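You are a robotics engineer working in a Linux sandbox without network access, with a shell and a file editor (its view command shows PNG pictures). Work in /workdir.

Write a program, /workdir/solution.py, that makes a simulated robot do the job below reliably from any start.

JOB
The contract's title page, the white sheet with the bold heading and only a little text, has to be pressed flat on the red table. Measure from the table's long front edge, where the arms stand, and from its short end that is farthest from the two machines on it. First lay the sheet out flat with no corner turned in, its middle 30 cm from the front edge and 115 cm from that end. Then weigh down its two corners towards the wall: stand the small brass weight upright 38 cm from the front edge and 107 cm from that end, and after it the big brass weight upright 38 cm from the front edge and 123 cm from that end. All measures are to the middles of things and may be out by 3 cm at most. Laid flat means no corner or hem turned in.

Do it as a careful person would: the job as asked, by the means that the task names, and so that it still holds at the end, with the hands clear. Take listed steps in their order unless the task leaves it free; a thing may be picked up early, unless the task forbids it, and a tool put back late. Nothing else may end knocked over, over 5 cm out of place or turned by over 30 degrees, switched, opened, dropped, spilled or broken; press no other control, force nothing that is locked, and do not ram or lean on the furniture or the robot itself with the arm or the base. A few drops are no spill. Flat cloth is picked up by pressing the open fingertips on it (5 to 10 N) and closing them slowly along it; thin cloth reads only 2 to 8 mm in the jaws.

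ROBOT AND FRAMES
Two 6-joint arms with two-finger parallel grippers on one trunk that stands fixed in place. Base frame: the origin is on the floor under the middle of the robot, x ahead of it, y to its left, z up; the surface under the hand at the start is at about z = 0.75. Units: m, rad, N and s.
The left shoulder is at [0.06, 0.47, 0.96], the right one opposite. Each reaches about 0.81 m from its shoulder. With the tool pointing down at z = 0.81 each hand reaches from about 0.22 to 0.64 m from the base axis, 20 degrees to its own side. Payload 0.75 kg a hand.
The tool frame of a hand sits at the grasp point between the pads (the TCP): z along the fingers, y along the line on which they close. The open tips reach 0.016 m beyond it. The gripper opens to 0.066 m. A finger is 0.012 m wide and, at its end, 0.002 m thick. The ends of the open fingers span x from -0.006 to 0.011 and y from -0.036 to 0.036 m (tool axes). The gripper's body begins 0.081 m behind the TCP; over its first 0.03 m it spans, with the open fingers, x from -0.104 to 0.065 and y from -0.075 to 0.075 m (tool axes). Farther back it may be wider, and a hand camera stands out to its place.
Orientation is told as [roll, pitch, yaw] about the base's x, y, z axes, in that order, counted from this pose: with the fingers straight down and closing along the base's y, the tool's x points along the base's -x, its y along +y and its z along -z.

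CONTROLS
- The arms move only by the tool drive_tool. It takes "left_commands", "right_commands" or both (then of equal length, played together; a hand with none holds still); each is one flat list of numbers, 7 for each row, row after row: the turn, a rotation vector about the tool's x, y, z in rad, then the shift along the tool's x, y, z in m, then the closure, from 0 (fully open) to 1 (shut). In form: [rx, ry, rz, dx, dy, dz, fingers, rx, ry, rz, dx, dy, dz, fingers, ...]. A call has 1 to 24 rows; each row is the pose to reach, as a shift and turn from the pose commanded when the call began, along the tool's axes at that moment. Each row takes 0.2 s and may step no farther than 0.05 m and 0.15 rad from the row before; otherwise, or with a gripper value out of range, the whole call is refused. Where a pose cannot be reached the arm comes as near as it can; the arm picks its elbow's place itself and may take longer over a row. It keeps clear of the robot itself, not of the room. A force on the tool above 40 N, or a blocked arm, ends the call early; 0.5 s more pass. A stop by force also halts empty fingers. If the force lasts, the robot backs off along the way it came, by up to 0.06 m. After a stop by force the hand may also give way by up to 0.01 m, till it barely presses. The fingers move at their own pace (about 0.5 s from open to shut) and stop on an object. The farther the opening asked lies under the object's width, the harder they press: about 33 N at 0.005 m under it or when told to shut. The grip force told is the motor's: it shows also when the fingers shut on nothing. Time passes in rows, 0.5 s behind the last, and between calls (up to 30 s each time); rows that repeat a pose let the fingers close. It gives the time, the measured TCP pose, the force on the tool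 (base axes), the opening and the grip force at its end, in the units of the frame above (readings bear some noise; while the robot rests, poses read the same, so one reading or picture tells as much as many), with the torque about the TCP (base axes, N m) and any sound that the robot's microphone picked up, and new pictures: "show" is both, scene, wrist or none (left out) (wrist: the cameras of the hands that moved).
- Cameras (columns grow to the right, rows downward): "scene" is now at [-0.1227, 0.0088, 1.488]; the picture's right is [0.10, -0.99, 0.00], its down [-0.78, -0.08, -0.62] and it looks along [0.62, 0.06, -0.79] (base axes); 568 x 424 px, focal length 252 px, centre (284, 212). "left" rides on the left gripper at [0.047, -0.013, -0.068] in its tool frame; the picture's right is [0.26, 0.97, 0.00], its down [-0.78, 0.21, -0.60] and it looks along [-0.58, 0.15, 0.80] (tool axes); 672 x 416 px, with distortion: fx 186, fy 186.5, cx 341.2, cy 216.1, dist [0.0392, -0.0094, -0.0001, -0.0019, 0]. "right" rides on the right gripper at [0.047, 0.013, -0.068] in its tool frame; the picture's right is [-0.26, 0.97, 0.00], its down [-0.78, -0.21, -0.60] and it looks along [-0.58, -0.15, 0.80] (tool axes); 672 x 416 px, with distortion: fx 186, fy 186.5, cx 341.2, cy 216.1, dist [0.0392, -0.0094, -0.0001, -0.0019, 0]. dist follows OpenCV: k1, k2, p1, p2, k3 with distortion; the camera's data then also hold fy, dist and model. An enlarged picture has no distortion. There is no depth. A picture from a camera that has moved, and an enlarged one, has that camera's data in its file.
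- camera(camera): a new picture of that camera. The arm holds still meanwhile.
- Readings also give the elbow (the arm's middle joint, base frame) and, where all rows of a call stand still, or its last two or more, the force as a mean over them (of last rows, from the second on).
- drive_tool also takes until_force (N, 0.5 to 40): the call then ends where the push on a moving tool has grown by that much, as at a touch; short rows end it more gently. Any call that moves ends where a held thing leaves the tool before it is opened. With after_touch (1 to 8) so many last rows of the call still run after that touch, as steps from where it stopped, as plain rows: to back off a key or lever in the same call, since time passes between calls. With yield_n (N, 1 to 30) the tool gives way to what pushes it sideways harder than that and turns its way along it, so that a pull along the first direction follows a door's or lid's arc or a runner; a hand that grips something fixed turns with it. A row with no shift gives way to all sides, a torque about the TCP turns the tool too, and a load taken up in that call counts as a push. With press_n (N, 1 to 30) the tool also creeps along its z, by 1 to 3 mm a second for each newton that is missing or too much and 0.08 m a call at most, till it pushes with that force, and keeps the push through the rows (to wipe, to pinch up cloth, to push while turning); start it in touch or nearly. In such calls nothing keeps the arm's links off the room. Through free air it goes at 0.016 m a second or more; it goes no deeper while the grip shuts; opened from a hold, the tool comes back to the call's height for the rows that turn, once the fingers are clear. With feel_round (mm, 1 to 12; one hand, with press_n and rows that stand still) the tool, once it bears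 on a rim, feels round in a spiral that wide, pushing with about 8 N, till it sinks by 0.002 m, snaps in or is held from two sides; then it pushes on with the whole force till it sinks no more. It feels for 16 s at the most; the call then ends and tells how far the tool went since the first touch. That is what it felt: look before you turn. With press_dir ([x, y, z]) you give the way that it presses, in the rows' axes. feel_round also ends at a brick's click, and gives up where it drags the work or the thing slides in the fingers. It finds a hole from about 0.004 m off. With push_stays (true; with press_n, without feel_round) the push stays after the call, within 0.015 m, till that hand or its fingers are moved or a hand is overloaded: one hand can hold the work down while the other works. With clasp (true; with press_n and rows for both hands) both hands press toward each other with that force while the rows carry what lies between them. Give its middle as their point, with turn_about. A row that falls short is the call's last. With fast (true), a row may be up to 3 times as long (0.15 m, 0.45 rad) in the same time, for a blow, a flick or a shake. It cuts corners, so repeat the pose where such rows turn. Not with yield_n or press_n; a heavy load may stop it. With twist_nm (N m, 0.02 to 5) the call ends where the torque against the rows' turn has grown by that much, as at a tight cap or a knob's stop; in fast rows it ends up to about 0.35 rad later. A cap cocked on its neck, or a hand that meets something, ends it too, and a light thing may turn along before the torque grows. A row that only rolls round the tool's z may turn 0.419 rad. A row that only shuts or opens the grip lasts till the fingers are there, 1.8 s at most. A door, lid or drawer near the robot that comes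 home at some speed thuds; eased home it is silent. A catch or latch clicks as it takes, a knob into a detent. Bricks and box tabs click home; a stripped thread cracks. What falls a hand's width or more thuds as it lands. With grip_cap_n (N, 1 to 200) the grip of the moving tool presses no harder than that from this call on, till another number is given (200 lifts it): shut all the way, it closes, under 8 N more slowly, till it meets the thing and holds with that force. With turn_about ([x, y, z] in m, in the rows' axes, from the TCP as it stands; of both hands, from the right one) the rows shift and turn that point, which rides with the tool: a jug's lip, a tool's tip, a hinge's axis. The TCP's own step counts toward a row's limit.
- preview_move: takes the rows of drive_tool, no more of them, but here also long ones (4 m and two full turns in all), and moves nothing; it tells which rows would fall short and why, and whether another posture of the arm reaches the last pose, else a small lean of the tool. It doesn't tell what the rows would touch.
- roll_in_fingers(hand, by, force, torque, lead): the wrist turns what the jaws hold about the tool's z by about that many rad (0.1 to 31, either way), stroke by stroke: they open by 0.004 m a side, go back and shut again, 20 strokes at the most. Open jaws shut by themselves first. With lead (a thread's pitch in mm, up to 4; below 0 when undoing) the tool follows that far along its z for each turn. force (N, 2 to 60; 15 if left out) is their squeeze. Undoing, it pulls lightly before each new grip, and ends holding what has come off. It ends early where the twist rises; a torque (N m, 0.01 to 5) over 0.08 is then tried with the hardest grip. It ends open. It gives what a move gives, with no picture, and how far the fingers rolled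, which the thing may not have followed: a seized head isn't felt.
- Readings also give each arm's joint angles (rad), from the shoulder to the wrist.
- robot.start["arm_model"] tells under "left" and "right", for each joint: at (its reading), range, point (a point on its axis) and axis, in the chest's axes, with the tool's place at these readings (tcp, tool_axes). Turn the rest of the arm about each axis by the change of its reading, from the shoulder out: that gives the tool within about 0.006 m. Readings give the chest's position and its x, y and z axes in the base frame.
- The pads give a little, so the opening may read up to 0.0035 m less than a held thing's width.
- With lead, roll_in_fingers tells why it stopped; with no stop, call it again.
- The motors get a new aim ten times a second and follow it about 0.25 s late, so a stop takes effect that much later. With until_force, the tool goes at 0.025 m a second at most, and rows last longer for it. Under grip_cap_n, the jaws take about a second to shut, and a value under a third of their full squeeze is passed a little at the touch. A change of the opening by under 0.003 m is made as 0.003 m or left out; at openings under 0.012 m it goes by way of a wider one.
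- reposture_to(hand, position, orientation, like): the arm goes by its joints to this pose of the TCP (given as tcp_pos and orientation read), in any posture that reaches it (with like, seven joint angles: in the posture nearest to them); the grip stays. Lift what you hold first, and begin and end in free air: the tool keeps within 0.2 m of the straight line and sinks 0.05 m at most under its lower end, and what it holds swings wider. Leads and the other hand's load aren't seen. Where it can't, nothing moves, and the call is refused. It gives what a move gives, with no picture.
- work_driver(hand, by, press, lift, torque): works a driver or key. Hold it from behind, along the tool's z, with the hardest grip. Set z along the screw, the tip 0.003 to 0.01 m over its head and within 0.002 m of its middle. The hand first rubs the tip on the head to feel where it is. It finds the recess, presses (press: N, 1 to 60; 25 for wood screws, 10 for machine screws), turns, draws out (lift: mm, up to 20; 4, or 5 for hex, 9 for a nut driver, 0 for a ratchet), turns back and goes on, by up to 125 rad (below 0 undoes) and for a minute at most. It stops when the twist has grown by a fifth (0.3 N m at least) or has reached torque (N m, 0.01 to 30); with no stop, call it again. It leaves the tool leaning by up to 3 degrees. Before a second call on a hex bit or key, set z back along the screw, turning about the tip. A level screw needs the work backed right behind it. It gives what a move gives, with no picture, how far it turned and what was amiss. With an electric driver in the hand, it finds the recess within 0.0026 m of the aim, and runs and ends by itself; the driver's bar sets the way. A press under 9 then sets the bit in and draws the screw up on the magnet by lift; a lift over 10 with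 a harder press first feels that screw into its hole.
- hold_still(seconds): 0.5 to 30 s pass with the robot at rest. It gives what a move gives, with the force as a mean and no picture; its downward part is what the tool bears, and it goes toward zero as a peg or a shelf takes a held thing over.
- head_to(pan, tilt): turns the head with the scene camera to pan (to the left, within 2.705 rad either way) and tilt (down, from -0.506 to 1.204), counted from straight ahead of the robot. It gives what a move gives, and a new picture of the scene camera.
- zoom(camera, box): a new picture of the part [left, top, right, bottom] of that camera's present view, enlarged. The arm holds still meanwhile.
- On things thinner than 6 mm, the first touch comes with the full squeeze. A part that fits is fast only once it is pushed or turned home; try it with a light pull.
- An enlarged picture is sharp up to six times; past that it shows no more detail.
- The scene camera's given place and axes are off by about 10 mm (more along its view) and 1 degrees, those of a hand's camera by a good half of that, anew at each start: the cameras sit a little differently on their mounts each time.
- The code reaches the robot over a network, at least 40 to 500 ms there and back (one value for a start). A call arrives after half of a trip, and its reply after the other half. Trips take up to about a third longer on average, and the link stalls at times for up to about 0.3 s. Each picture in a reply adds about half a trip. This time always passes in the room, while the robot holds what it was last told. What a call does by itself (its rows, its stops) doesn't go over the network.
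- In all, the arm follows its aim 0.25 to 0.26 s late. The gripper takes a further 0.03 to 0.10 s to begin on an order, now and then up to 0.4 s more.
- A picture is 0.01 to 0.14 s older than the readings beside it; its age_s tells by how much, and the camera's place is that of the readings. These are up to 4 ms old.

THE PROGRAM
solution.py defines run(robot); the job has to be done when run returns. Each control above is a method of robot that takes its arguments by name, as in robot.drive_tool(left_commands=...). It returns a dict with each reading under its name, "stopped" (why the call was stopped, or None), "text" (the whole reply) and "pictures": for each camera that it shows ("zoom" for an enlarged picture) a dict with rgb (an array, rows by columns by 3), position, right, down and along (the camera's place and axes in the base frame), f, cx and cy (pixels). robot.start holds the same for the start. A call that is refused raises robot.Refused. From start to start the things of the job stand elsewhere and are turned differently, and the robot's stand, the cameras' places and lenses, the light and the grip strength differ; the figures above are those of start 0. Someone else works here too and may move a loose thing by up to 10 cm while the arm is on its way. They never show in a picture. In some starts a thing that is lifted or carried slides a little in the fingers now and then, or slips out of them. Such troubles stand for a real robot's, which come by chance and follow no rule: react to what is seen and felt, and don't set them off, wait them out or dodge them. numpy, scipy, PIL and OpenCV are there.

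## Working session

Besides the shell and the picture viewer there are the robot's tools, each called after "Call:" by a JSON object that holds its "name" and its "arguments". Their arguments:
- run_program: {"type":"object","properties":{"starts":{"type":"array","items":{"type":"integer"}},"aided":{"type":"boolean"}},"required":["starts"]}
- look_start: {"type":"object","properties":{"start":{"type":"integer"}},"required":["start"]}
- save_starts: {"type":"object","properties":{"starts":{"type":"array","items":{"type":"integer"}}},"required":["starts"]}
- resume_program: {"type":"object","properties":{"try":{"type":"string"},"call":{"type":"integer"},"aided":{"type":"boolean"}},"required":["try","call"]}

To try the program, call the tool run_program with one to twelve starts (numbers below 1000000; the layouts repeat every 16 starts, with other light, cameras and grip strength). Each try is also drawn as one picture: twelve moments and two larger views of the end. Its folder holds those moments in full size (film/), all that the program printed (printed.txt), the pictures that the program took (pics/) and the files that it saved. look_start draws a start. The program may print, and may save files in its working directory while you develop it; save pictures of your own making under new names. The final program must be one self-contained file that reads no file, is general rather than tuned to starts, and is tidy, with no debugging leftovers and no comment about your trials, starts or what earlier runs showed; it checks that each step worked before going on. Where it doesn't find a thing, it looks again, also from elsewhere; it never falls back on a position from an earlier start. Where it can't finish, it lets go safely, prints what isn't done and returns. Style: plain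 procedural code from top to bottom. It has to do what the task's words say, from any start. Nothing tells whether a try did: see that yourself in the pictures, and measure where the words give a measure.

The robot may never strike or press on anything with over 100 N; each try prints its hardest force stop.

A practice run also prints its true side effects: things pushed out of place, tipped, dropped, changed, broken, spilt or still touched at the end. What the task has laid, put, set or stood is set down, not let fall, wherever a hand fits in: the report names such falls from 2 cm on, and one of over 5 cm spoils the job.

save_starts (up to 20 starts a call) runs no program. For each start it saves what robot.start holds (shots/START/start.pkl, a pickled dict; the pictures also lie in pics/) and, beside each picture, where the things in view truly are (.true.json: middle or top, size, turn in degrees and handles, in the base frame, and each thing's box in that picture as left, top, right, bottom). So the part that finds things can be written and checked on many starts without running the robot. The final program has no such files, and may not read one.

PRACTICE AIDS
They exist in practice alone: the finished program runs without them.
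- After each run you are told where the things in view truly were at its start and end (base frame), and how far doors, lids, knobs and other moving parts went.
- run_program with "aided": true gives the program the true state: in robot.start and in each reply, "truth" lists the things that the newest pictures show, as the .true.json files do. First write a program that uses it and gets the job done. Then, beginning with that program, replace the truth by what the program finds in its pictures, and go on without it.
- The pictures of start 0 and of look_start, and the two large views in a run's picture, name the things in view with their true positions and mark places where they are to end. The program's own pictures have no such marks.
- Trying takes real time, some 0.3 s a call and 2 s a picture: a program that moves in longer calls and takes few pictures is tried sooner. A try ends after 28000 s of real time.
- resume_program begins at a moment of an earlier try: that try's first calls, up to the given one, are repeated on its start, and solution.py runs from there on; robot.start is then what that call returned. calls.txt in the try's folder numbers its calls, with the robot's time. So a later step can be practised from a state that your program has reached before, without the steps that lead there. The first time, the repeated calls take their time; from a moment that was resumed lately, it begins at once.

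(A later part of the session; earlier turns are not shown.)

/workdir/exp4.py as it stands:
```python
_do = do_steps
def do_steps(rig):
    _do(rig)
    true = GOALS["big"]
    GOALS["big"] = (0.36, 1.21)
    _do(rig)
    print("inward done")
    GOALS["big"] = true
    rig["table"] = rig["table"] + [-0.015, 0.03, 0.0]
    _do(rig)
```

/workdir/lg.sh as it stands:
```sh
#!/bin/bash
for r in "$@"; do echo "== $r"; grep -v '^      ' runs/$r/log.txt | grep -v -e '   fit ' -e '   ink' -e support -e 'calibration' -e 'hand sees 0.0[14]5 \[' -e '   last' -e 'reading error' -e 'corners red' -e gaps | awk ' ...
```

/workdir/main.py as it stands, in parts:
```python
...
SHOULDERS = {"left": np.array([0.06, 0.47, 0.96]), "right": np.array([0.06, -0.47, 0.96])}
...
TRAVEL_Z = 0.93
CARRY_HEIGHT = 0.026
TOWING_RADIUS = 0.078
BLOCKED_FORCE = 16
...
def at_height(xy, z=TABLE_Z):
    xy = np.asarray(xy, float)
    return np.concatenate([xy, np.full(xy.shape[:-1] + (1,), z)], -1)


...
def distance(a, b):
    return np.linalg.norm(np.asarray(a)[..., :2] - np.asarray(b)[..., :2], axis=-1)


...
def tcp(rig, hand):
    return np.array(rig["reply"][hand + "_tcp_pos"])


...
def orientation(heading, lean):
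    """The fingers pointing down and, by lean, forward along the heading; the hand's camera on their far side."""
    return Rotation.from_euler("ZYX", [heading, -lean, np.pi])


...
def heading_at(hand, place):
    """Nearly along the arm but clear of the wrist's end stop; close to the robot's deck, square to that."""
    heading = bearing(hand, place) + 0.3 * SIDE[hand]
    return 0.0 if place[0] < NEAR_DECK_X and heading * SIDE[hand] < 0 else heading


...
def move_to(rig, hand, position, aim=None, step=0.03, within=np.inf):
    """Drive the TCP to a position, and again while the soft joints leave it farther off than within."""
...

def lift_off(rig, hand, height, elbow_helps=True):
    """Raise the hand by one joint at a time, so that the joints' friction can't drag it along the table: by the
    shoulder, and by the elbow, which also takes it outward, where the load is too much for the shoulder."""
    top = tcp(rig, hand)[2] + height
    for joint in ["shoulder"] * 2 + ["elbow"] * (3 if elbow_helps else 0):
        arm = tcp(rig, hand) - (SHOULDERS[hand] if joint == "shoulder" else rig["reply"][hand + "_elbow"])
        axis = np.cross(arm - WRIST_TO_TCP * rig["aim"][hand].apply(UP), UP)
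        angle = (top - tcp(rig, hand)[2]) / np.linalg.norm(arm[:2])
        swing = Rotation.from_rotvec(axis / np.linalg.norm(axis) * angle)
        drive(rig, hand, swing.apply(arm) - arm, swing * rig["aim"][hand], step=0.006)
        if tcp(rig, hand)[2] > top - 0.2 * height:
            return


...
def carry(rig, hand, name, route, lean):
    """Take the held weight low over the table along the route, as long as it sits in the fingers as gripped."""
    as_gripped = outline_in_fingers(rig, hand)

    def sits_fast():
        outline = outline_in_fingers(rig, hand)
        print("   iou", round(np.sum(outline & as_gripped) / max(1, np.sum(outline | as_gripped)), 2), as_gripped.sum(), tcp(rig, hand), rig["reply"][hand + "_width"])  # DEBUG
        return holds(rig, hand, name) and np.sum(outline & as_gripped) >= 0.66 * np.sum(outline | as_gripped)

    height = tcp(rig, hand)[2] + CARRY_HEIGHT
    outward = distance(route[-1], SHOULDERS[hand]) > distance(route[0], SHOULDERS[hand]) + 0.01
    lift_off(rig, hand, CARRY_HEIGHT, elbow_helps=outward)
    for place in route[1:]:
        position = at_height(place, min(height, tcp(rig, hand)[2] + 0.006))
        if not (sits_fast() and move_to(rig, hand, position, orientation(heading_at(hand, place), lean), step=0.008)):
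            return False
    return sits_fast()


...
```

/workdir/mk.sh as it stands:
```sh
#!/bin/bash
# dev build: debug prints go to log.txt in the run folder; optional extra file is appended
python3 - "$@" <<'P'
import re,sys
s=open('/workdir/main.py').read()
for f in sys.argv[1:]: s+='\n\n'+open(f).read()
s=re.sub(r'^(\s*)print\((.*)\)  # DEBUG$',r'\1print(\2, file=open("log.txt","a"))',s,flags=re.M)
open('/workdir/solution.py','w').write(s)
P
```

```bash
cd /workdir && awk '/look 473.6/{c++} c>=2' runs/025_start46/log.txt | grep -v -e '   fit ' -e '   ink' | head -60 | cut -c1-200; echo ......; awk '/look 870.1/{c++} c>=1' runs/025_start46/log.txt | grep -v -e '   fit ' -e '   ink' | head -40 | cut -c1-200
```

```text
look 473.6 sheet [ 0.    -0.008  0.024] small [ 0.005 -0.005] big [ 0.021 -0.019]
   corners red [0.0, 0.0, 0.0, 0.0]
move big left [0.5702 0.0422] [[0.5493, 0.0615]] lean 0.74
      left 482.2 [-0.039 -0.467 -0.042] [0.4979, 0.0785, 0.9327] [-0.004, 0.733, 2.746] [-11.0, 11.6, 0.3] 0.0659 
      left 484.2 [ 0.072 -0.036 -0.088] [0.569, 0.0387, 0.8443] [-0.002, 0.738, 2.741] [-16.1, 16.2, 2.6] 0.0659 
   hand sees 0.045 [0.0004 0.0009]
      left 487.2 [ 0.     0.001 -0.024] [0.5706, 0.0385, 0.8218] [-0.005, 0.735, 2.739] [-11.5, 10.8, 5.4] 0.0659 
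   hand sees 0.045 [-0.0014 -0.0006]
      left 489.8 [-0.001 -0.001 -0.   ] [0.5711, 0.0388, 0.8207] [-0.005, 0.736, 2.742] [-7.1, 7.0, 4.0] 0.0659 
   hand sees 0.015 [-0.0015  0.0002]
      left 493.0 [-0.002  0.    -0.031] [0.5721, 0.0387, 0.7933] [0.0, 0.743, 2.749] [0.2, 0.2, 4.7] 0.0659 
      left 494.0 [-0.002  0.    -0.003] [0.5701, 0.0398, 0.7891] [0.0, 0.743, 2.747] [4.3, -5.1, 4.3] 0.0659 
   hand sees 0.0 [-0.0015 -0.0018]
      left 496.9 [-0.001 -0.002 -0.014] [0.5675, 0.0394, 0.7756] [-0.003, 0.74, 2.747] [-4.1, 3.9, 5.9] 0.0659 
   last [0.5675 0.0394 0.7756]
      left 498.8 [0. 0. 0.] [0.5679, 0.0382, 0.7755] [0.0, 0.738, 2.747] [-8.6, 11.3, 5.2] 0.0393 
      left 501.0 [ 0.005 -0.005  0.026] [0.5676, 0.0376, 0.7756] [0.0, 0.74, 2.747] [9.3, -11.3, -8.7] 0.0393 
      left 502.7 [ 0.005 -0.005  0.026] [0.5669, 0.0376, 0.776] [0.0, 0.735, 2.747] [5.0, -5.0, -17.7] 0.0395 
   iou 0.99 10086 [0.5669 0.0376 0.776 ] 0.0395
      left 504.4 [-0.02   0.02   0.006] [0.562, 0.0423, 0.7759] [-0.007, 0.715, 2.744] [-13.3, 14.1, 4.7] 0.0395 
   !! stopped in row 3 (left hand): the force on the tool passed its limit at 40 N (the readings are from after the stop); the commanded pose is now the measured one []
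      left 508.9 [0. 0. 0.] [0.569, 0.0366, 0.7751] [0.002, 0.752, 2.742] [-6.6, 8.6, 10.6] 0.0395 5
      left 509.9 [0.    0.    0.003] [0.569, 0.0366, 0.775] [0.004, 0.751, 2.742] [-8.4, 10.0, 7.8] 0.0395 
      left 512.1 [0. 0. 0.] [0.5689, 0.0369, 0.7749] [0.003, 0.747, 2.744] [-8.2, 8.0, 1.4] 0.0659 
      left 514.6 [ 0.009 -0.008  0.05 ] [0.5706, 0.0348, 0.7913] [0.021, 0.768, 2.759] [12.5, -12.6, -8.7] 0.0659 
      left 516.6 [ 0.005 -0.005  0.034] [0.5757, 0.0296, 0.8256] [0.054, 0.817, 2.786] [16.3, -18.6, -7.8] 0.0659 
      left 519.0 [-0.104  0.048  0.104] [0.4747, 0.0746, 0.9388] [0.061, 0.836, 2.786] [11.9, -11.7, -4.9] 0.0659 
      left 522.1 [0.065 0.465 0.021] [0.538, 0.5382, 0.9667] [0.039, 0.0, -2.604] [-18.7, -2.4, -5.5] 0.0659 
look 522.1 sheet [ 0.    -0.008  0.024] small [ 0.005 -0.003] big [ 0.023 -0.022]
   corners red [0.0, 0.0, 0.0, 0.0]
move big left [0.5722 0.0395] [[0.5493, 0.0615]] lean 0.74
      left 528.1 [-0.037 -0.469 -0.037] [0.5005, 0.0761, 0.9364] [0.007, 0.754, 2.751] [-10.8, 12.1, 1.3] 0.0659 
      left 530.2 [ 0.072 -0.037 -0.091] [0.5714, 0.0342, 0.8482] [0.007, 0.761, 2.74] [-15.8, 16.3, 3.3] 0.0659 
   hand sees 0.045 [-0.0002  0.0027]
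      left 533.2 [-0.     0.003 -0.028] [0.574, 0.0335, 0.8253] [0.01, 0.77, 2.744] [2.9, -5.3, 4.2] 0.0659 
      left 534.2 [-0.002  0.003 -0.005] [0.5726, 0.0359, 0.8194] [0.008, 0.77, 2.744] [2.8, -6.3, 5.0] 0.0659 
   hand sees 0.045 [-0.0009 -0.0005]
      left 536.8 [-0.001 -0.001  0.002] [0.5724, 0.0366, 0.8174] [0.007, 0.767, 2.742] [4.9, -5.9, 1.7] 0.0659 
   hand sees 0.015 [-0.001  -0.0011]
      left 539.8 [-0.001 -0.001 -0.027] [0.5717, 0.0385, 0.7915] [0.005, 0.761, 2.745] [-5.6, 7.4, 5.9] 0.0659 
   hand sees 0.0 [-0.0011 -0.0028]
      left 542.6 [-0.001 -0.003 -0.016] [0.5702, 0.0378, 0.773] [0.002, 0.756, 2.746] [-11.8, 13.7, 8.4] 0.0659 
   last [0.5702 0.0378 0.773 ]
      left 544.4 [0. 0. 0.] [0.57, 0.0368, 0.7731] [0.002, 0.757, 2.742] [-10.2, 10.6, 7.7] 0.0393 
      left 546.5 [ 0.005 -0.005  0.026] [0.5709, 0.0363, 0.7741] [0.008, 0.761, 2.752] [6.0, -5.4, -7.3] 0.0393 
      left 548.3 [ 0.005 -0.005  0.025] [0.5693, 0.0353, 0.7737] [0.007, 0.756, 2.744] [14.6, -14.8, -21.1] 0.0393 
   iou 0.99 10924 [0.5693 0.0353 0.7737] 0.0393
      left 549.9 [-0.011  0.013  0.006] [0.5643, 0.04, 0.7737] [-0.007, 0.723, 2.733] [-13.2, 13.8, 6.2] 0.0393 
   !! stopped in row 3 (left hand): the force on the tool passed its limit at 40 N (the readings are from after the stop); the commanded pose is now the measured one []
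      left 554.5 [0. 0. 0.] [0.571, 0.0338, 0.7726] [0.005, 0.757, 2.737] [-7.4, 8.3, 10.0] 0.0393 5
      left 555.5 [0.    0.    0.003] [0.5709, 0.0337, 0.7725] [0.007, 0.758, 2.737] [-7.2, 9.5, 8.4] 0.0393 
      left 557.6 [0. 0. 0.] [0.571, 0.0336, 0.7727] [0.01, 0.758, 2.74] [-0.3, -0.8, 0.1] 0.0659 
      left 560.2 [ 0.009 -0.008  0.05 ] [0.5728, 0.0321, 0.7895] [0.021, 0.78, 2.749] [13.7, -15.9, -9.5] 0.0659 
      left 562.2 [ 0.005 -0.005  0.033] [0.5779, 0.0281, 0.8196] [0.039, 0.819, 2.763] [5.4, -3.7, -7.9] 0.0659 
      left 564.9 [-0.111  0.053  0.11 ] [0.4675, 0.0768, 0.9408] [0.052, 0.843, 2.772] [11.2, -13.1, -5.4] 0.0659 
      left 568.0 [0.073 0.463 0.019] [0.5405, 0.5366, 0.969] [0.037, 0.0, -2.604] [-18.9, -2.8, -4.6] 0.0659 
look 568.0 sheet [ 0.    -0.008  0.024] small [ 0.005 -0.005] big [ 0.025 -0.024]
   corners red [0.0, 0.0, 0.0, 0.0]
move big left [0.5741 0.0376] [[0.5493, 0.0615]] lean 0.74
      left 574.0 [-0.038 -0.469 -0.039] [0.5007, 0.0779, 0.938] [0.01, 0.757, 2.754] [-11.4, 12.4, 1.4] 0.0659 
......
look 870.1 sheet [ 0.    -0.008  0.023] small [ 0.005 -0.004] big [ 0.044 -0.037]
   corners red [0.0, 0.0, 0.0, 0.0]
move big left [0.5936 0.0249] [[0.5493, 0.0615]] lean 0.74
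      left 876.3 [-0.016 -0.482 -0.038] [0.5202, 0.0634, 0.9392] [0.002, 0.752, 2.753] [-11.4, 13.2, 1.2] 0.0659 
      left 878.5 [ 0.073 -0.038 -0.094] [0.5934, 0.0194, 0.8475] [0.002, 0.757, 2.742] [-19.5, 19.9, 2.3] 0.0659 
   hand sees 0.045 [-0.0004  0.0026]
      left 881.5 [-0.     0.003 -0.027] [0.5958, 0.0199, 0.8253] [0.006, 0.763, 2.744] [3.4, -4.7, 4.1] 0.0659 
      left 882.4 [-0.002  0.002 -0.005] [0.5942, 0.0221, 0.8179] [0.005, 0.761, 2.745] [4.9, -6.3, 4.0] 0.0659 
   hand sees 0.045 [-0.0011 -0.0009]
      left 885.0 [-0.001 -0.001  0.003] [0.5935, 0.0226, 0.8165] [0.003, 0.759, 2.744] [1.8, -1.3, 1.5] 0.0659 
   hand sees 0.015 [-0.0012 -0.0012]
      left 888.1 [-0.001 -0.001 -0.026] [0.5921, 0.0234, 0.7899] [-0.002, 0.75, 2.746] [-16.1, 17.4, 7.1] 0.0659 
   hand sees 0.0 [-0.0003 -0.0018]
      left 891.0 [-0.    -0.002 -0.015] [0.5925, 0.0224, 0.775] [-0.003, 0.749, 2.744] [-16.4, 17.2, 7.3] 0.0659 
   last [0.5925 0.0224 0.775 ]
      left 892.8 [0. 0. 0.] [0.5933, 0.0209, 0.7754] [-0.002, 0.754, 2.745] [-16.0, 18.3, 6.5] 0.0391 
      left 895.1 [ 0.005 -0.004  0.026] [0.5928, 0.0206, 0.7753] [0.004, 0.753, 2.749] [16.9, -17.8, -8.7] 0.0391 
      left 896.9 [ 0.005 -0.004  0.026] [0.5923, 0.0205, 0.7753] [0.006, 0.753, 2.747] [23.0, -22.5, -20.0] 0.0391 
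   iou 0.99 10375 [0.5923 0.0205 0.7753] 0.0391
      left 899.4 [-0.021  0.019  0.006] [0.572, 0.0386, 0.7755] [-0.021, 0.683, 2.733] [14.1, -15.0, -7.1] 0.0391 
   iou 0.95 10375 [0.572  0.0386 0.7755] 0.0391
      left 901.4 [-0.023  0.019  0.006] [0.5475, 0.0602, 0.7757] [-0.035, 0.663, 2.728] [15.8, -16.9, -8.8] 0.0391 
   iou 0.93 10375 [0.5475 0.0602 0.7757] 0.0391
      left 902.7 [0. 0. 0.] [0.547, 0.0604, 0.7759] [-0.037, 0.663, 2.726] [14.4, -14.9, -9.9] 0.0391 
      left 907.3 [0. 0. 0.] [0.5537, 0.0553, 0.7751] [-0.009, 0.719, 2.744] [-5.7, 6.4, 10.8] 0.0391 5
      left 908.3 [0.    0.    0.003] [0.5536, 0.0553, 0.775] [-0.005, 0.717, 2.745] [-7.7, 7.8, 8.7] 0.0391 
      left 910.1 [0. 0. 0.] [0.5511, 0.0565, 0.7674] [-0.018, 0.701, 2.732] [-3.1, 3.5, 4.2] 0.0659 
      left 912.6 [ 0.009 -0.009  0.05 ] [0.5547, 0.0527, 0.7864] [-0.007, 0.728, 2.737] [2.3, -3.2, -8.3] 0.0659 
      left 914.6 [ 0.005 -0.005  0.031] [0.562, 0.0451, 0.8153] [0.018, 0.769, 2.752] [-0.7, 2.5, -8.5] 0.0659 
      left 917.2 [-0.12   0.057  0.115] [0.4532, 0.093, 0.9524] [0.028, 0.798, 2.763] [11.6, -12.3, -4.3] 0.0659 
      left 920.4 [0.087 0.447 0.008] [0.5377, 0.5357, 0.981] [-0.033, -0.017, -2.597] [-20.2, -2.6, -5.6] 0.0659 
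look 920.4 sheet [-0.    -0.008  0.02 ] small [ 0.004 -0.005] big [ 0.005 -0.002]
   corners red [0.0, 0.0, 0.0, 0.0]
look 920.4 sheet [ 0.015 -0.038  0.02 ] small [ 0.02  -0.035] big [ 0.    -0.012]
   corners red [0.0, 0.0, 0.0, 0.0]
   gaps [-0.061 -0.069]
move big left [0.5546 0.0595] [[0.3445, -0.0588]] lean 0.74
      left 929.2 [-0.055 -0.447 -0.051] [0.4794, 0.0984, 0.9205] [-0.026, 0.688, 2.739] [-11.1, 11.7, 0.9] 0.0659 
      left 931.2 [ 0.075 -0.039 -0.076] [0.5515, 0.0592, 0.8423] [-0.026, 0.695, 2.728] [-14.5, 13.1, 1.9] 0.0659 
   hand sees 0.045 [ 0.0019 -0.0024]
```

```bash
cd /workdir && cat exp5.py; ls runs | tail -20; for r in runs/023*; do echo == $r; grep -v -e '   fit ' -e '   ink' $r/log.txt | tail -70 | cut -c1-180; break; done
```

```text
def run(robot):
    rig = {"robot": robot, "reply": robot.start, "aim": {hand: read_orientation(robot.start, hand) for hand in SIDE}, "grip": {"left": SHUT, "right": OPEN}}
    rig["reply"] = robot.hold_still(seconds=0.5)
    def show(tag):
        r = rig["reply"]
        print(tag, r["left_tcp_pos"], r["left_joint angles"][1], r["left_joint angles"][3], r["left_force"], r["stopped"] and "STOP")
    show("start")
    hand = "left"
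    aim = rig["aim"][hand]
    arm = tcp(rig, hand) - SHOULDERS[hand]
    axis = np.cross(arm, UP)
    swing = Rotation.from_rotvec(axis / np.linalg.norm(axis) * 0.035 / np.linalg.norm(arm[:2]))
    drive(rig, hand, swing.apply(arm) - arm, swing * rig["aim"][hand], step=0.006); show("preload")
    inward = -arm * [1, 1, 0] / np.linalg.norm(arm[:2])
    for k in range(7):
        drive(rig, hand, 0.012 * inward, step=0.006); show("in")
019_start41
019_start42
019_start43
019_start44
019_start45
019_start46
020_start33
020_start45
020_start46
021_start33
022_start33
022_start45
022_start46
023_start45
024_start33
024_start45
024_start46
025_start33
025_start45
025_start46
== runs/023_start45
      left 488.7 [ 0.007 -0.005  0.035] [0.6169, 0.0769, 0.7721] [-0.007, 0.733, 2.841] [20.6, -20.2, -14.5] 0.0394 
      left 489.7 [-0.01   0.007  0.   ] [0.6076, 0.0844, 0.7721] [-0.005, 0.729, 2.843] [20.3, -18.4, -13.9] 0.0394 
      left 490.7 [-0.01   0.007  0.   ] [0.5981, 0.0918, 0.7716] [-0.007, 0.731, 2.845] [19.9, -17.2, -15.5] 0.0394 
      left 491.7 [-0.01   0.007  0.   ] [0.5893, 0.0989, 0.7715] [-0.007, 0.73, 2.845] [18.7, -16.2, -16.6] 0.0394 
      left 492.8 [-0.01   0.007  0.   ] [0.5787, 0.105, 0.7715] [-0.007, 0.73, 2.847] [17.3, -14.4, -16.1] 0.0394 
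      left 493.8 [-0.01   0.007  0.   ] [0.5699, 0.1123, 0.7728] [-0.007, 0.733, 2.847] [16.2, -14.1, -17.4] 0.0394 
      left 494.8 [-0.01   0.007  0.   ] [0.5599, 0.1184, 0.7747] [-0.005, 0.735, 2.847] [16.2, -13.3, -16.6] 0.0394 
      left 495.8 [-0.01   0.007  0.   ] [0.551, 0.1258, 0.7768] [-0.005, 0.736, 2.846] [14.5, -12.9, -16.8] 0.0394 
```

```bash
cd /workdir && cp main.py old/main_v6.py && python3 - <<'P'
s=open('main.py').read()
old=s[s.index('def lift_off('):s.index('        arm = tcp(rig, hand) - (SHOULDERS')]
new='''def lift_off(rig, hand, height, joints=("shoulder", "shoulder", "elbow", "elbow", "elbow")):
    """Raise the hand by one joint at a time, so that the joints' friction can't drag it along the table: by the
    shoulder, and by the elbow, which also takes it outward, where the load is too much for the shoulder."""
    top = tcp(rig, hand)[2] + height
    for joint in joints:
'''
s=s.replace(old,new)
old=s[s.index('    height = tcp(rig, hand)[2] + CARRY_HEIGHT'):s.index('    return sits_fast()\n')]
new='''    standing = tcp(rig, hand)[2]
    if distance(route[-1], SHOULDERS[hand]) > distance(route[0], SHOULDERS[hand]) + 0.01:
        lift_off(rig, hand, CARRY_HEIGHT)
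    else:
        lift_off(rig, hand, INWARD_LIFT, joints=["shoulder"])
    for place in route[1:]:
        z, aim = tcp(rig, hand)[2], None
        if z > standing + 0.005:
            z, aim = min(standing + CARRY_HEIGHT, z + 0.006), orientation(heading_at(hand, place), lean)
        if not (sits_fast() and move_to(rig, hand, at_height(place, z), aim, step=0.008)):
            return False
'''
s=s.replace(old,new)
s=s.replace('CARRY_HEIGHT = 0.026\n','CARRY_HEIGHT, INWARD_LIFT = 0.026, 0.035\n')
open('main.py','w').write(s)
P
./mk.sh exp4.py && python3 -c "import solution; print('ok')" && sed -n '/^def carry/,/^def put_down/p' main.py
```

```text
ok
def carry(rig, hand, name, route, lean):
    """Take the held weight low over the table along the route, as long as it sits in the fingers as gripped."""
    as_gripped = outline_in_fingers(rig, hand)

    def sits_fast():
        outline = outline_in_fingers(rig, hand)
        print("   iou", round(np.sum(outline & as_gripped) / max(1, np.sum(outline | as_gripped)), 2), as_gripped.sum(), tcp(rig, hand), rig["reply"][hand + "_width"])  # DEBUG
        return holds(rig, hand, name) and np.sum(outline & as_gripped) >= 0.66 * np.sum(outline | as_gripped)

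    standing = tcp(rig, hand)[2]
    if distance(route[-1], SHOULDERS[hand]) > distance(route[0], SHOULDERS[hand]) + 0.01:
        lift_off(rig, hand, CARRY_HEIGHT)
    else:
        lift_off(rig, hand, INWARD_LIFT, joints=["shoulder"])
    for place in route[1:]:
        z, aim = tcp(rig, hand)[2], None
        if z > standing + 0.005:
            z, aim = min(standing + CARRY_HEIGHT, z + 0.006), orientation(heading_at(hand, place), lean)
        if not (sits_fast() and move_to(rig, hand, at_height(place, z), aim, step=0.008)):
            return False
    return sits_fast()


def put_down(rig, hand):
```

Call:
{"name": "run_program", "arguments": {"starts": [45,46,33]}}

```text
start 45: the program ran to its end; ended at 764 s after 708 calls; force stops 0; side effects: none; picture: runs/026_start45/film.png
truly, at the start (base frame, m): title contract sheet middle [0.41, 0.34, 0.75], its own corners [[0.59, 0.317, 0.75], [0.492, 0.502, 0.75], [0.23, 0.363, 0.75], [0.328, 0.178, 0.75]], 100% lying open; hundred gram weight middle [0.354, 0.056, 0.767], turned -16.0 degrees; half kilo weight middle [0.338, -0.16, 0.779], turned -40.0 degrees; plain toilet roll middle [0.6, -0.04, 0.799], turned -150.0 degrees; plain toilet roll middle [0.59, -0.16, 0.799], turned 0.0 degrees; plain toilet roll middle [0.72, -0.045, 0.799], turned -80.0 degrees; plain toilet roll middle [0.71, -0.17, 0.799], turned 70.0 degrees
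truly, at the end (base frame, m): title contract sheet middle [0.528, 0.204, 0.75], its own corners [[0.678, 0.102, 0.75], [0.674, 0.312, 0.75], [0.377, 0.307, 0.75], [0.381, 0.097, 0.75]], 100% lying open; hundred gram weight middle [0.607, 0.273, 0.767], turned 42.0 degrees; half kilo weight middle [0.6, 0.116, 0.779], turned 5.0 degrees; middle contract sheet middle [0.506, 0.687, 0.751], its own corners [[0.47, 0.509, 0.751], [0.662, 0.594, 0.751], [0.542, 0.865, 0.75], [0.35, 0.78, 0.75]], 100% lying open; last contract sheet middle [0.512, 0.69, 0.75], its own corners [[0.505, 0.508, 0.75], [0.681, 0.623, 0.75], [0.519, 0.872, 0.75], [0.343, 0.757, 0.75]], 100% lying open; roll wrapper crank middle [0.646, -0.575, 0.923], turned to 0.0 degrees (shut 0.0, open 360.0); tissue strip middle [0.77, 0.465, 0.75], its own corners [[0.622, 0.411, 0.75], [0.922, 0.421, 0.75], [0.918, 0.519, 0.75], [0.618, 0.509, 0.75]], 100% lying open; wrapped toilet roll middle [0.85, 0.34, 0.799], turned -40.0 degrees; roll wrapper turntable middle [0.69, -0.39, 0.807], turned to 0.0 degrees (shut 0.0, open 360.0); banded twin pack middle [0.63, -0.725, 0.799], turned 0.0 degrees
truly, parts that move: roll wrapper turntable turns from 0 (shut) to 360 (open) degrees: 0 at the start, 0 to 0 on the way, 0 at the end; roll wrapper crank turns from 0 (shut) to 360 (open) degrees: 0 at the start, 0 to 0 on the way, 0 at the end
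inward done
Done: the title page lies at its place under both weights.

start 46: the program ran to its end; ended at 793 s after 703 calls; force stops 0; side effects: none; picture: runs/026_start46/film.png
truly, at the start (base frame, m): title contract sheet middle [0.36, 0.29, 0.75], its own corners [[0.54, 0.267, 0.75], [0.442, 0.452, 0.75], [0.18, 0.313, 0.75], [0.278, 0.128, 0.75]], 100% lying open; hundred gram weight middle [0.274, -0.033, 0.767], turned -129.0 degrees; half kilo weight middle [0.249, -0.332, 0.779], turned -72.0 degrees; plain toilet roll middle [0.55, -0.09, 0.799], turned -150.0 degrees; plain toilet roll middle [0.54, -0.21, 0.799], turned 0.0 degrees; plain toilet roll middle [0.67, -0.095, 0.799], turned -80.0 degrees; plain toilet roll middle [0.66, -0.22, 0.799], turned 70.0 degrees
truly, at the end (base frame, m): title contract sheet middle [0.489, 0.111, 0.75], its own corners [[0.638, 0.008, 0.75], [0.637, 0.218, 0.75], [0.34, 0.215, 0.75], [0.341, 0.005, 0.75]], 100% lying open; hundred gram weight middle [0.574, 0.197, 0.767], turned -144.0 degrees; half kilo weight middle [0.227, -0.394, 0.779], turned -71.0 degrees; last contract sheet middle [0.462, 0.64, 0.75], its own corners [[0.455, 0.458, 0.75], [0.631, 0.573, 0.75], [0.469, 0.822, 0.75], [0.293, 0.707, 0.75]], 100% lying open; middle contract sheet middle [0.456, 0.637, 0.751], its own corners [[0.42, 0.459, 0.751], [0.612, 0.544, 0.751], [0.492, 0.815, 0.75], [0.3, 0.73, 0.75]], 100% lying open; roll wrapper crank middle [0.596, -0.625, 0.923], turned to 0.0 degrees (shut 0.0, open 360.0); tissue strip middle [0.72, 0.415, 0.75], its own corners [[0.572, 0.361, 0.75], [0.872, 0.371, 0.75], [0.868, 0.469, 0.75], [0.568, 0.459, 0.75]], 100% lying open; roll wrapper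 turntable middle [0.64, -0.44, 0.807], turned to 0.0 degrees (shut 0.0, open 360.0); rucksack middle [0.685, 0.906, 0.967], turned 4.0 degrees; wrapped toilet roll middle [0.8, 0.29, 0.799], turned -40.0 degrees; plain toilet roll middle [0.54, -0.21, 0.799], turned 0.0 degrees; banded twin pack middle [0.58, -0.775, 0.799], turned 0.0 degrees
truly, parts that move: roll wrapper turntable turns from 0 (shut) to 360 (open) degrees: 0 at the start, 0 to 0 on the way, 0 at the end; roll wrapper crank turns from 0 (shut) to 360 (open) degrees: 0 at the start, 0 to 0 on the way, 0 at the end
Gave up: the things would not stay at their places. Not done: standing the big weight.

start 33: the program ran to its end; ended at 830 s after 658 calls; force stops 0; side effects: none; picture: runs/026_start33/film.png
truly, at the start (base frame, m): title contract sheet middle [0.36, 0.34, 0.75], its own corners [[0.54, 0.317, 0.75], [0.442, 0.502, 0.75], [0.18, 0.363, 0.75], [0.278, 0.178, 0.75]], 100% lying open; hundred gram weight middle [0.243, 0.135, 0.767], turned 146.0 degrees; half kilo weight middle [0.229, -0.312, 0.779], turned -17.0 degrees; plain toilet roll middle [0.55, -0.04, 0.799], turned -150.0 degrees; plain toilet roll middle [0.54, -0.16, 0.799], turned 0.0 degrees; plain toilet roll middle [0.67, -0.045, 0.799], turned -80.0 degrees; plain toilet roll middle [0.66, -0.17, 0.799], turned 70.0 degrees; tissue strip middle [0.72, 0.465, 0.75], its own corners [[0.572, 0.411, 0.75], [0.872, 0.421, 0.75], [0.868, 0.519, 0.75], [0.568, 0.509, 0.75]], 100% lying open; wrapped toilet roll middle [0.8, 0.34, 0.799], turned -40.0 degrees; wrapped toilet roll middle [0.8, 0.22, 0.799], turned -65.0 degrees; middle contract sheet middle [0.456, 0.687, 0.751],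 its own corners [[0.42, 0.509, 0.751], [0.612, 0.594, 0.751], [0.492, 0.865, 0.75], [0.3, 0.78, 0.75]], 100% lying open; last contract sheet middle [0.462, 0.69, 0.75], its own corners [[0.455, 0.508, 0.75], [0.631, 0.623, 0.75], [0.469, 0.872, 0.75], [0.293, 0.757, 0.75]], 100% lying open
truly, at the end (base frame, m): title contract sheet middle [0.476, 0.203, 0.75], its own corners [[0.625, 0.099, 0.75], [0.624, 0.309, 0.75], [0.327, 0.307, 0.75], [0.328, 0.097, 0.75]], 100% lying open; hundred gram weight middle [0.552, 0.276, 0.767], turned 132.0 degrees; half kilo weight middle [0.552, 0.114, 0.779], turned 70.0 degrees; roll wrapper crank middle [0.596, -0.575, 0.923], turned to 0.0 degrees (shut 0.0, open 360.0); middle contract sheet middle [0.456, 0.687, 0.751], its own corners [[0.42, 0.509, 0.751], [0.612, 0.594, 0.751], [0.492, 0.865, 0.75], [0.3, 0.78, 0.75]], 100% lying open; last contract sheet middle [0.462, 0.69, 0.75], its own corners [[0.455, 0.508, 0.75], [0.631, 0.623, 0.75], [0.469, 0.872, 0.75], [0.293, 0.757, 0.75]], 100% lying open; tissue strip middle [0.72, 0.465, 0.75], its own corners [[0.572, 0.411, 0.75], [0.872, 0.421, 0.75], [0.868, 0.519, 0.75], [0.568, 0.509, 0.75]], 100% lying open; wrapped toilet roll middle [0.8, 0.34, 0.799], turned -40.0 degrees; roll wrapper turntable middle [0.64, -0.39, 0.807], turned to 0.0 degrees (shut 0.0, open 360.0); banded twin pack middle [0.58, -0.725, 0.799], turned 0.0 degrees; rucksack middle [0.685, 0.956, 0.967], turned 4.0 degrees; wrapped toilet roll middle [0.8, 0.22, 0.799], turned -65.0 degrees
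truly, parts that move: roll wrapper turntable turns from 0 (shut) to 360 (open) degrees: 0 at the start, 0 to 0 on the way, 0 at the end; roll wrapper crank turns from 0 (shut) to 360 (open) degrees: 0 at the start, 0 to 0 on the way, 0 at the end
inward done
Done: the title page lies at its place under both weights.
```

```bash
cd /workdir && ./lg.sh 026_start46 | grep -v "under hand" | cut -c1-220 | head -60; awk '/^move big/{c++} c>=1 && c<=3' runs/026_start46/log.txt | grep -v '   ink' | cut -c1-200 | head -70
```

```text
== 026_start46
table [ 1.894e-01  1.269e+00 -5.000e-04]
look 51.3 sheet [-0.13   0.171  0.487] small [-0.295 -0.231] big [-0.321 -0.37 ]
   stroke spot [ 0.059 -0.051] target [ 0.479  0.159 -0.001] heading 0.14 lean 0.28
look 84.1 sheet [-0.071  0.113  0.367] small [-0.295 -0.231] big [-0.321 -0.37 ]
   stroke spot [ 0.067 -0.04 ] target [ 0.479  0.159 -0.001] heading 0.04 lean 0.28
look 112.6 sheet [-0.044  0.078  0.302] small [-0.294 -0.231] big [-0.321 -0.37 ]
   stroke spot [ 0.077 -0.01 ] target [ 0.479  0.159 -0.001] heading 0.03 lean 0.23
look 143.6 sheet [-0.01   0.029  0.083] small [-0.296 -0.231] big [-0.321 -0.37 ]
   stroke spot [ 0.047 -0.062] target [ 0.489  0.119 -0.001] heading -0.33 lean 0.46
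look 176.0 sheet [-0.001 -0.007  0.007] small [-0.294 -0.231] big [-0.321 -0.37 ]
move small left [ 0.2745 -0.0326] [[0.4488, 0.1989], [0.5688, 0.1988]] lean 0.14
   hand sees 0.0 [-0.0025 -0.0001]
0.97 0.98 0.97 0.87 0.77 0.77 0.78 0.76 0.75 0.76 0.78 0.8 0.79 0.87 0.88 0.86 
look 250.4 sheet [-0.001 -0.007  0.007] small [ 0.005 -0.002] big [-0.321 -0.371]
move big right [ 0.2481 -0.3318] [[0.3587, -0.0711]] lean 0.0
   hand sees 0.045 None
look 261.8 sheet [-0.001 -0.007  0.007] small [ 0.004 -0.003] big [-0.344 -0.432]
move big right [ 0.2249 -0.3928] [[0.3587, -0.0711]] lean 0.0
   !! None ["right hand out of reach, approached as far as the arm can: row 4 (row 4: the arm would meet the robot's body; short by 0.006 m and 0.0 rad)"]
look 275.5 sheet [-0.001 -0.007  0.007] small [ 0.004 -0.003] big [-0.344 -0.432]
move big right [ 0.2249 -0.3928] [[0.3587, -0.0711]] lean 0.0
   !! None ["right hand out of reach, approached as far as the arm can: row 1 (row 1: the arm would meet the robot's body; short by 0.003 m and 0.0 rad)"]
look 291.0 sheet [-0.001 -0.007  0.007] small [ 0.004 -0.003] big [-0.344 -0.432]
move big right [ 0.2249 -0.3929] [[0.3587, -0.0711]] lean 0.0
   !! None ["right hand out of reach, approached as far as the arm can: row 4 (row 4: the arm would meet the robot's body; short by 0.003 m and 0.0 rad)"]
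look 303.9 sheet [-0.001 -0.007  0.007] small [ 0.004 -0.003] big [-0.344 -0.432]
move big right [ 0.2249 -0.3929] [[0.3587, -0.0711]] lean 0.0
   !! None ["right hand out of reach, approached as far as the arm can: row 3 (row 3: the arm would meet the robot's body; short by 0.004 m and 0.0 rad)"]
look 316.6 sheet [-0.001 -0.007  0.007] small [ 0.004 -0.003] big [-0.344 -0.431]
move big right [ 0.2249 -0.3924] [[0.3587, -0.0711]] lean 0.0
   !! None ["right hand out of reach, approached as far as the arm can: row 1 (row 1: the arm would meet the robot's body; short by 0.004 m and 0.0 rad)"]
look 330.2 sheet [-0.001 -0.007  0.007] small [ 0.004 -0.003] big [-0.344 -0.431]
move big right [ 0.2249 -0.3923] [[0.3587, -0.0711]] lean 0.0
   !! None ["right hand out of reach, approached as far as the arm can: row 1 (row 1: the arm would meet the robot's body; short by 0.003 m and 0.0 rad)"]
look 345.7 sheet [-0.001 -0.007  0.007] small [ 0.004 -0.003] big [-0.344 -0.432]
move big right [ 0.2249 -0.3929] [[0.3587, -0.0711]] lean 0.0
   !! None ["right hand out of reach, approached as far as the arm can: row 4 (row 4: the arm would meet the robot's body; short by 0.004 m and 0.0 rad)"]
look 358.7 sheet [-0.001 -0.007  0.007] small [ 0.003 -0.003] big [-0.344 -0.431]
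move big right [ 0.2249 -0.3924] [[0.3587, -0.0711]] lean 0.0
   !! None ["right hand out of reach, approached as far as the arm can: row 4 (row 4: the arm would meet the robot's body; short by 0.004 m and 0.0 rad)"]
look 371.5 sheet [-0.001 -0.007  0.007] small [ 0.004 -0.002] big [-0.343 -0.432]
move big right [ 0.2254 -0.3929] [[0.3587, -0.0711]] lean 0.0
   !! None ["right hand out of reach, approached as far as the arm can: row 4 (row 4: the arm would meet the robot's body; short by 0.005 m and 0.0 rad)"]
look 384.4 sheet [-0.001 -0.007  0.007] small [ 0.003 -0.003] big [-0.344 -0.432]
move big right [ 0.2249 -0.3928] [[0.3587, -0.0711]] lean 0.0
   !! None ["right hand out of reach, approached as far as the arm can: row 4 (row 4: the arm would meet the robot's body; short by 0.004 m and 0.0 rad)"]
look 397.2 sheet [-0.001 -0.007  0.007] small [ 0.004 -0.002] big [-0.344 -0.432]
move big right [ 0.2249 -0.3929] [[0.3587, -0.0711]] lean 0.0
   !! None ["right hand out of reach, approached as far as the arm can: row 3 (row 3: the arm would meet the robot's body; short by 0.003 m and 0.0 rad)"]
look 409.9 sheet [-0.001 -0.007  0.007] small [ 0.003 -0.002] big [-0.344 -0.432]
move big right [ 0.2249 -0.3929] [[0.3587, -0.0711]] lean 0.0
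   !! None ["right hand out of reach, approached as far as the arm can: row 3 (row 3: the arm would meet the robot's body; short by 0.004 m and 0.0 rad)"]
look 422.6 sheet [-0.001 -0.007  0.007] small [ 0.004 -0.002] big [-0.344 -0.431]
move big right [ 0.2249 -0.3924] [[0.3587, -0.0711]] lean 0.0
   !! None ["right hand out of reach, approached as far as the arm can: row 3 (row 3: the arm would meet the robot's body; short by 0.004 m and 0.0 rad)"]
look 435.2 sheet [-0.001 -0.007  0.007] small [ 0.003 -0.002] big [-0.344 -0.432]
move big right [ 0.2249 -0.3929] [[0.3587, -0.0711]] lean 0.0
   !! None ["right hand out of reach, approached as far as the arm can: row 3 (row 3: the arm would meet the robot's body; short by 0.004 m and 0.0 rad)"]
look 447.9 sheet [-0.001 -0.007  0.007] small [ 0.004 -0.002] big [-0.344 -0.431]
move big right [ 0.2481 -0.3318] [[0.3587, -0.0711]] lean 0.0
      right 254.7 [-0.11   0.167 -0.084] [0.2511, -0.3353, 0.9342] [-0.011, 0.002, 3.136] [5.6, 3.8, 3.0] 0.0659 
      right 256.4 [-0.003  0.003 -0.089] [0.2509, -0.3289, 0.8491] [-0.017, 0.017, -3.14] [1.7, -1.0, 6.9] 0.0659 
   hand sees 0.045 None
      right 259.9 [-0.     0.     0.082] [0.2455, -0.3312, 0.9194] [0.0, -0.009, -3.14] [2.1, 2.0, -10.0] 0.0659 
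      right 261.8 [ 0.114 -0.169  0.101] [0.358, -0.4984, 1.0248] [-0.019, -0.002, 2.646] [-10.7, 1.4, -6.1] 0.0659 
   fit small [0.573  0.1961] 0.8
   fit big [ 0.2249 -0.3928] 0.9
look 261.8 sheet [-0.001 -0.007  0.007] small [ 0.004 -0.003] big [-0.344 -0.432]
   corners red [0.0, 0.0, 0.0, 0.0]
move big right [ 0.2249 -0.3928] [[0.3587, -0.0711]] lean 0.0
      right 266.8 [-0.133  0.106 -0.095] [0.2293, -0.3938, 0.9304] [-0.009, -0.01, 3.133] [10.2, 3.8, 1.6] 0.0659 
      right 268.6 [-0.004  0.001 -0.085] [0.228, -0.3902, 0.8498] [-0.016, 0.014, 3.14] [1.2, -0.5, 9.2] 0.0659 
   fit big [ 0.2233 -0.3988] 0.9
   hand sees 0.045 [-0.0046 -0.0087]
      right 271.8 [-0.005 -0.009 -0.029] [0.2239, -0.3958, 0.8259] [-0.016, 0.014, 3.14] [0.0, 2.0, 9.0] 0.0659 
   !! None ["right hand out of reach, approached as far as the arm can: row 4 (row 4: the arm would meet the robot's body; short by 0.006 m and 0.0 rad)"]
      right 273.7 [-0.001 -0.002  0.104] [0.219, -0.4003, 0.9206] [-0.007, -0.012, 3.137] [3.2, 2.6, -9.3] 0.0659 
      right 275.5 [ 0.141 -0.1    0.099] [0.36, -0.4951, 1.0235] [-0.003, -0.009, 2.655] [-10.3, 1.2, -4.4] 0.0659 
   fit small [0.573  0.1961] 0.8
   fit big [ 0.2249 -0.3928] 0.9
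look 275.5 sheet [-0.001 -0.007  0.007] small [ 0.004 -0.003] big [-0.344 -0.432]
   corners red [0.0, 0.0, 0.0, 0.0]
move big right [ 0.2249 -0.3928] [[0.3587, -0.0711]] lean 0.0
      right 279.6 [-0.135  0.102 -0.094] [0.23, -0.3978, 0.9319] [0.007, -0.019, 3.135] [10.9, 4.1, 0.7] 0.0659 
      right 281.4 [-0.005  0.005 -0.087] [0.2237, -0.3904, 0.8493] [-0.004, 0.004, 3.141] [0.0, -1.4, 8.7] 0.0659 
   fit big [ 0.224  -0.3991] 0.9
   hand sees 0.045 [ 0.0008 -0.009 ]
      right 284.6 [ 0.001 -0.009 -0.029] [0.2242, -0.3977, 0.8237] [-0.003, 0.003, -3.14] [-0.4, 2.0, 9.0] 0.0659 
   fit big [ 0.2243 -0.397 ] 0.93
   hand sees 0.045 [0.0003 0.0009]
      right 287.3 [ 0.     0.001 -0.003] [0.2238, -0.398, 0.8233] [-0.002, 0.003, -3.142] [-0.9, 1.0, 8.4] 0.0659 
   !! None ["right hand out of reach, approached as far as the arm can: row 1 (row 1: the arm would meet the robot's body; short by 0.003 m and 0.0 rad)"]
      right 289.3 [-0.    -0.     0.107] [0.2188, -0.3999, 0.9222] [0.005, -0.021, 3.142] [2.6, 3.8, -9.7] 0.0659 
      right 291.0 [ 0.141 -0.1    0.098] [0.3622, -0.4974, 1.0202] [0.007, -0.01, 2.653] [-10.5, 0.8, -6.1] 0.0659 
   fit small [0.573  0.1961] 0.8
   fit big [ 0.2249 -0.3929] 0.9
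look 291.0 sheet [-0.001 -0.007  0.007] small [ 0.004 -0.003] big [-0.344 -0.432]
   corners red [0.0, 0.0, 0.0, 0.0]
```

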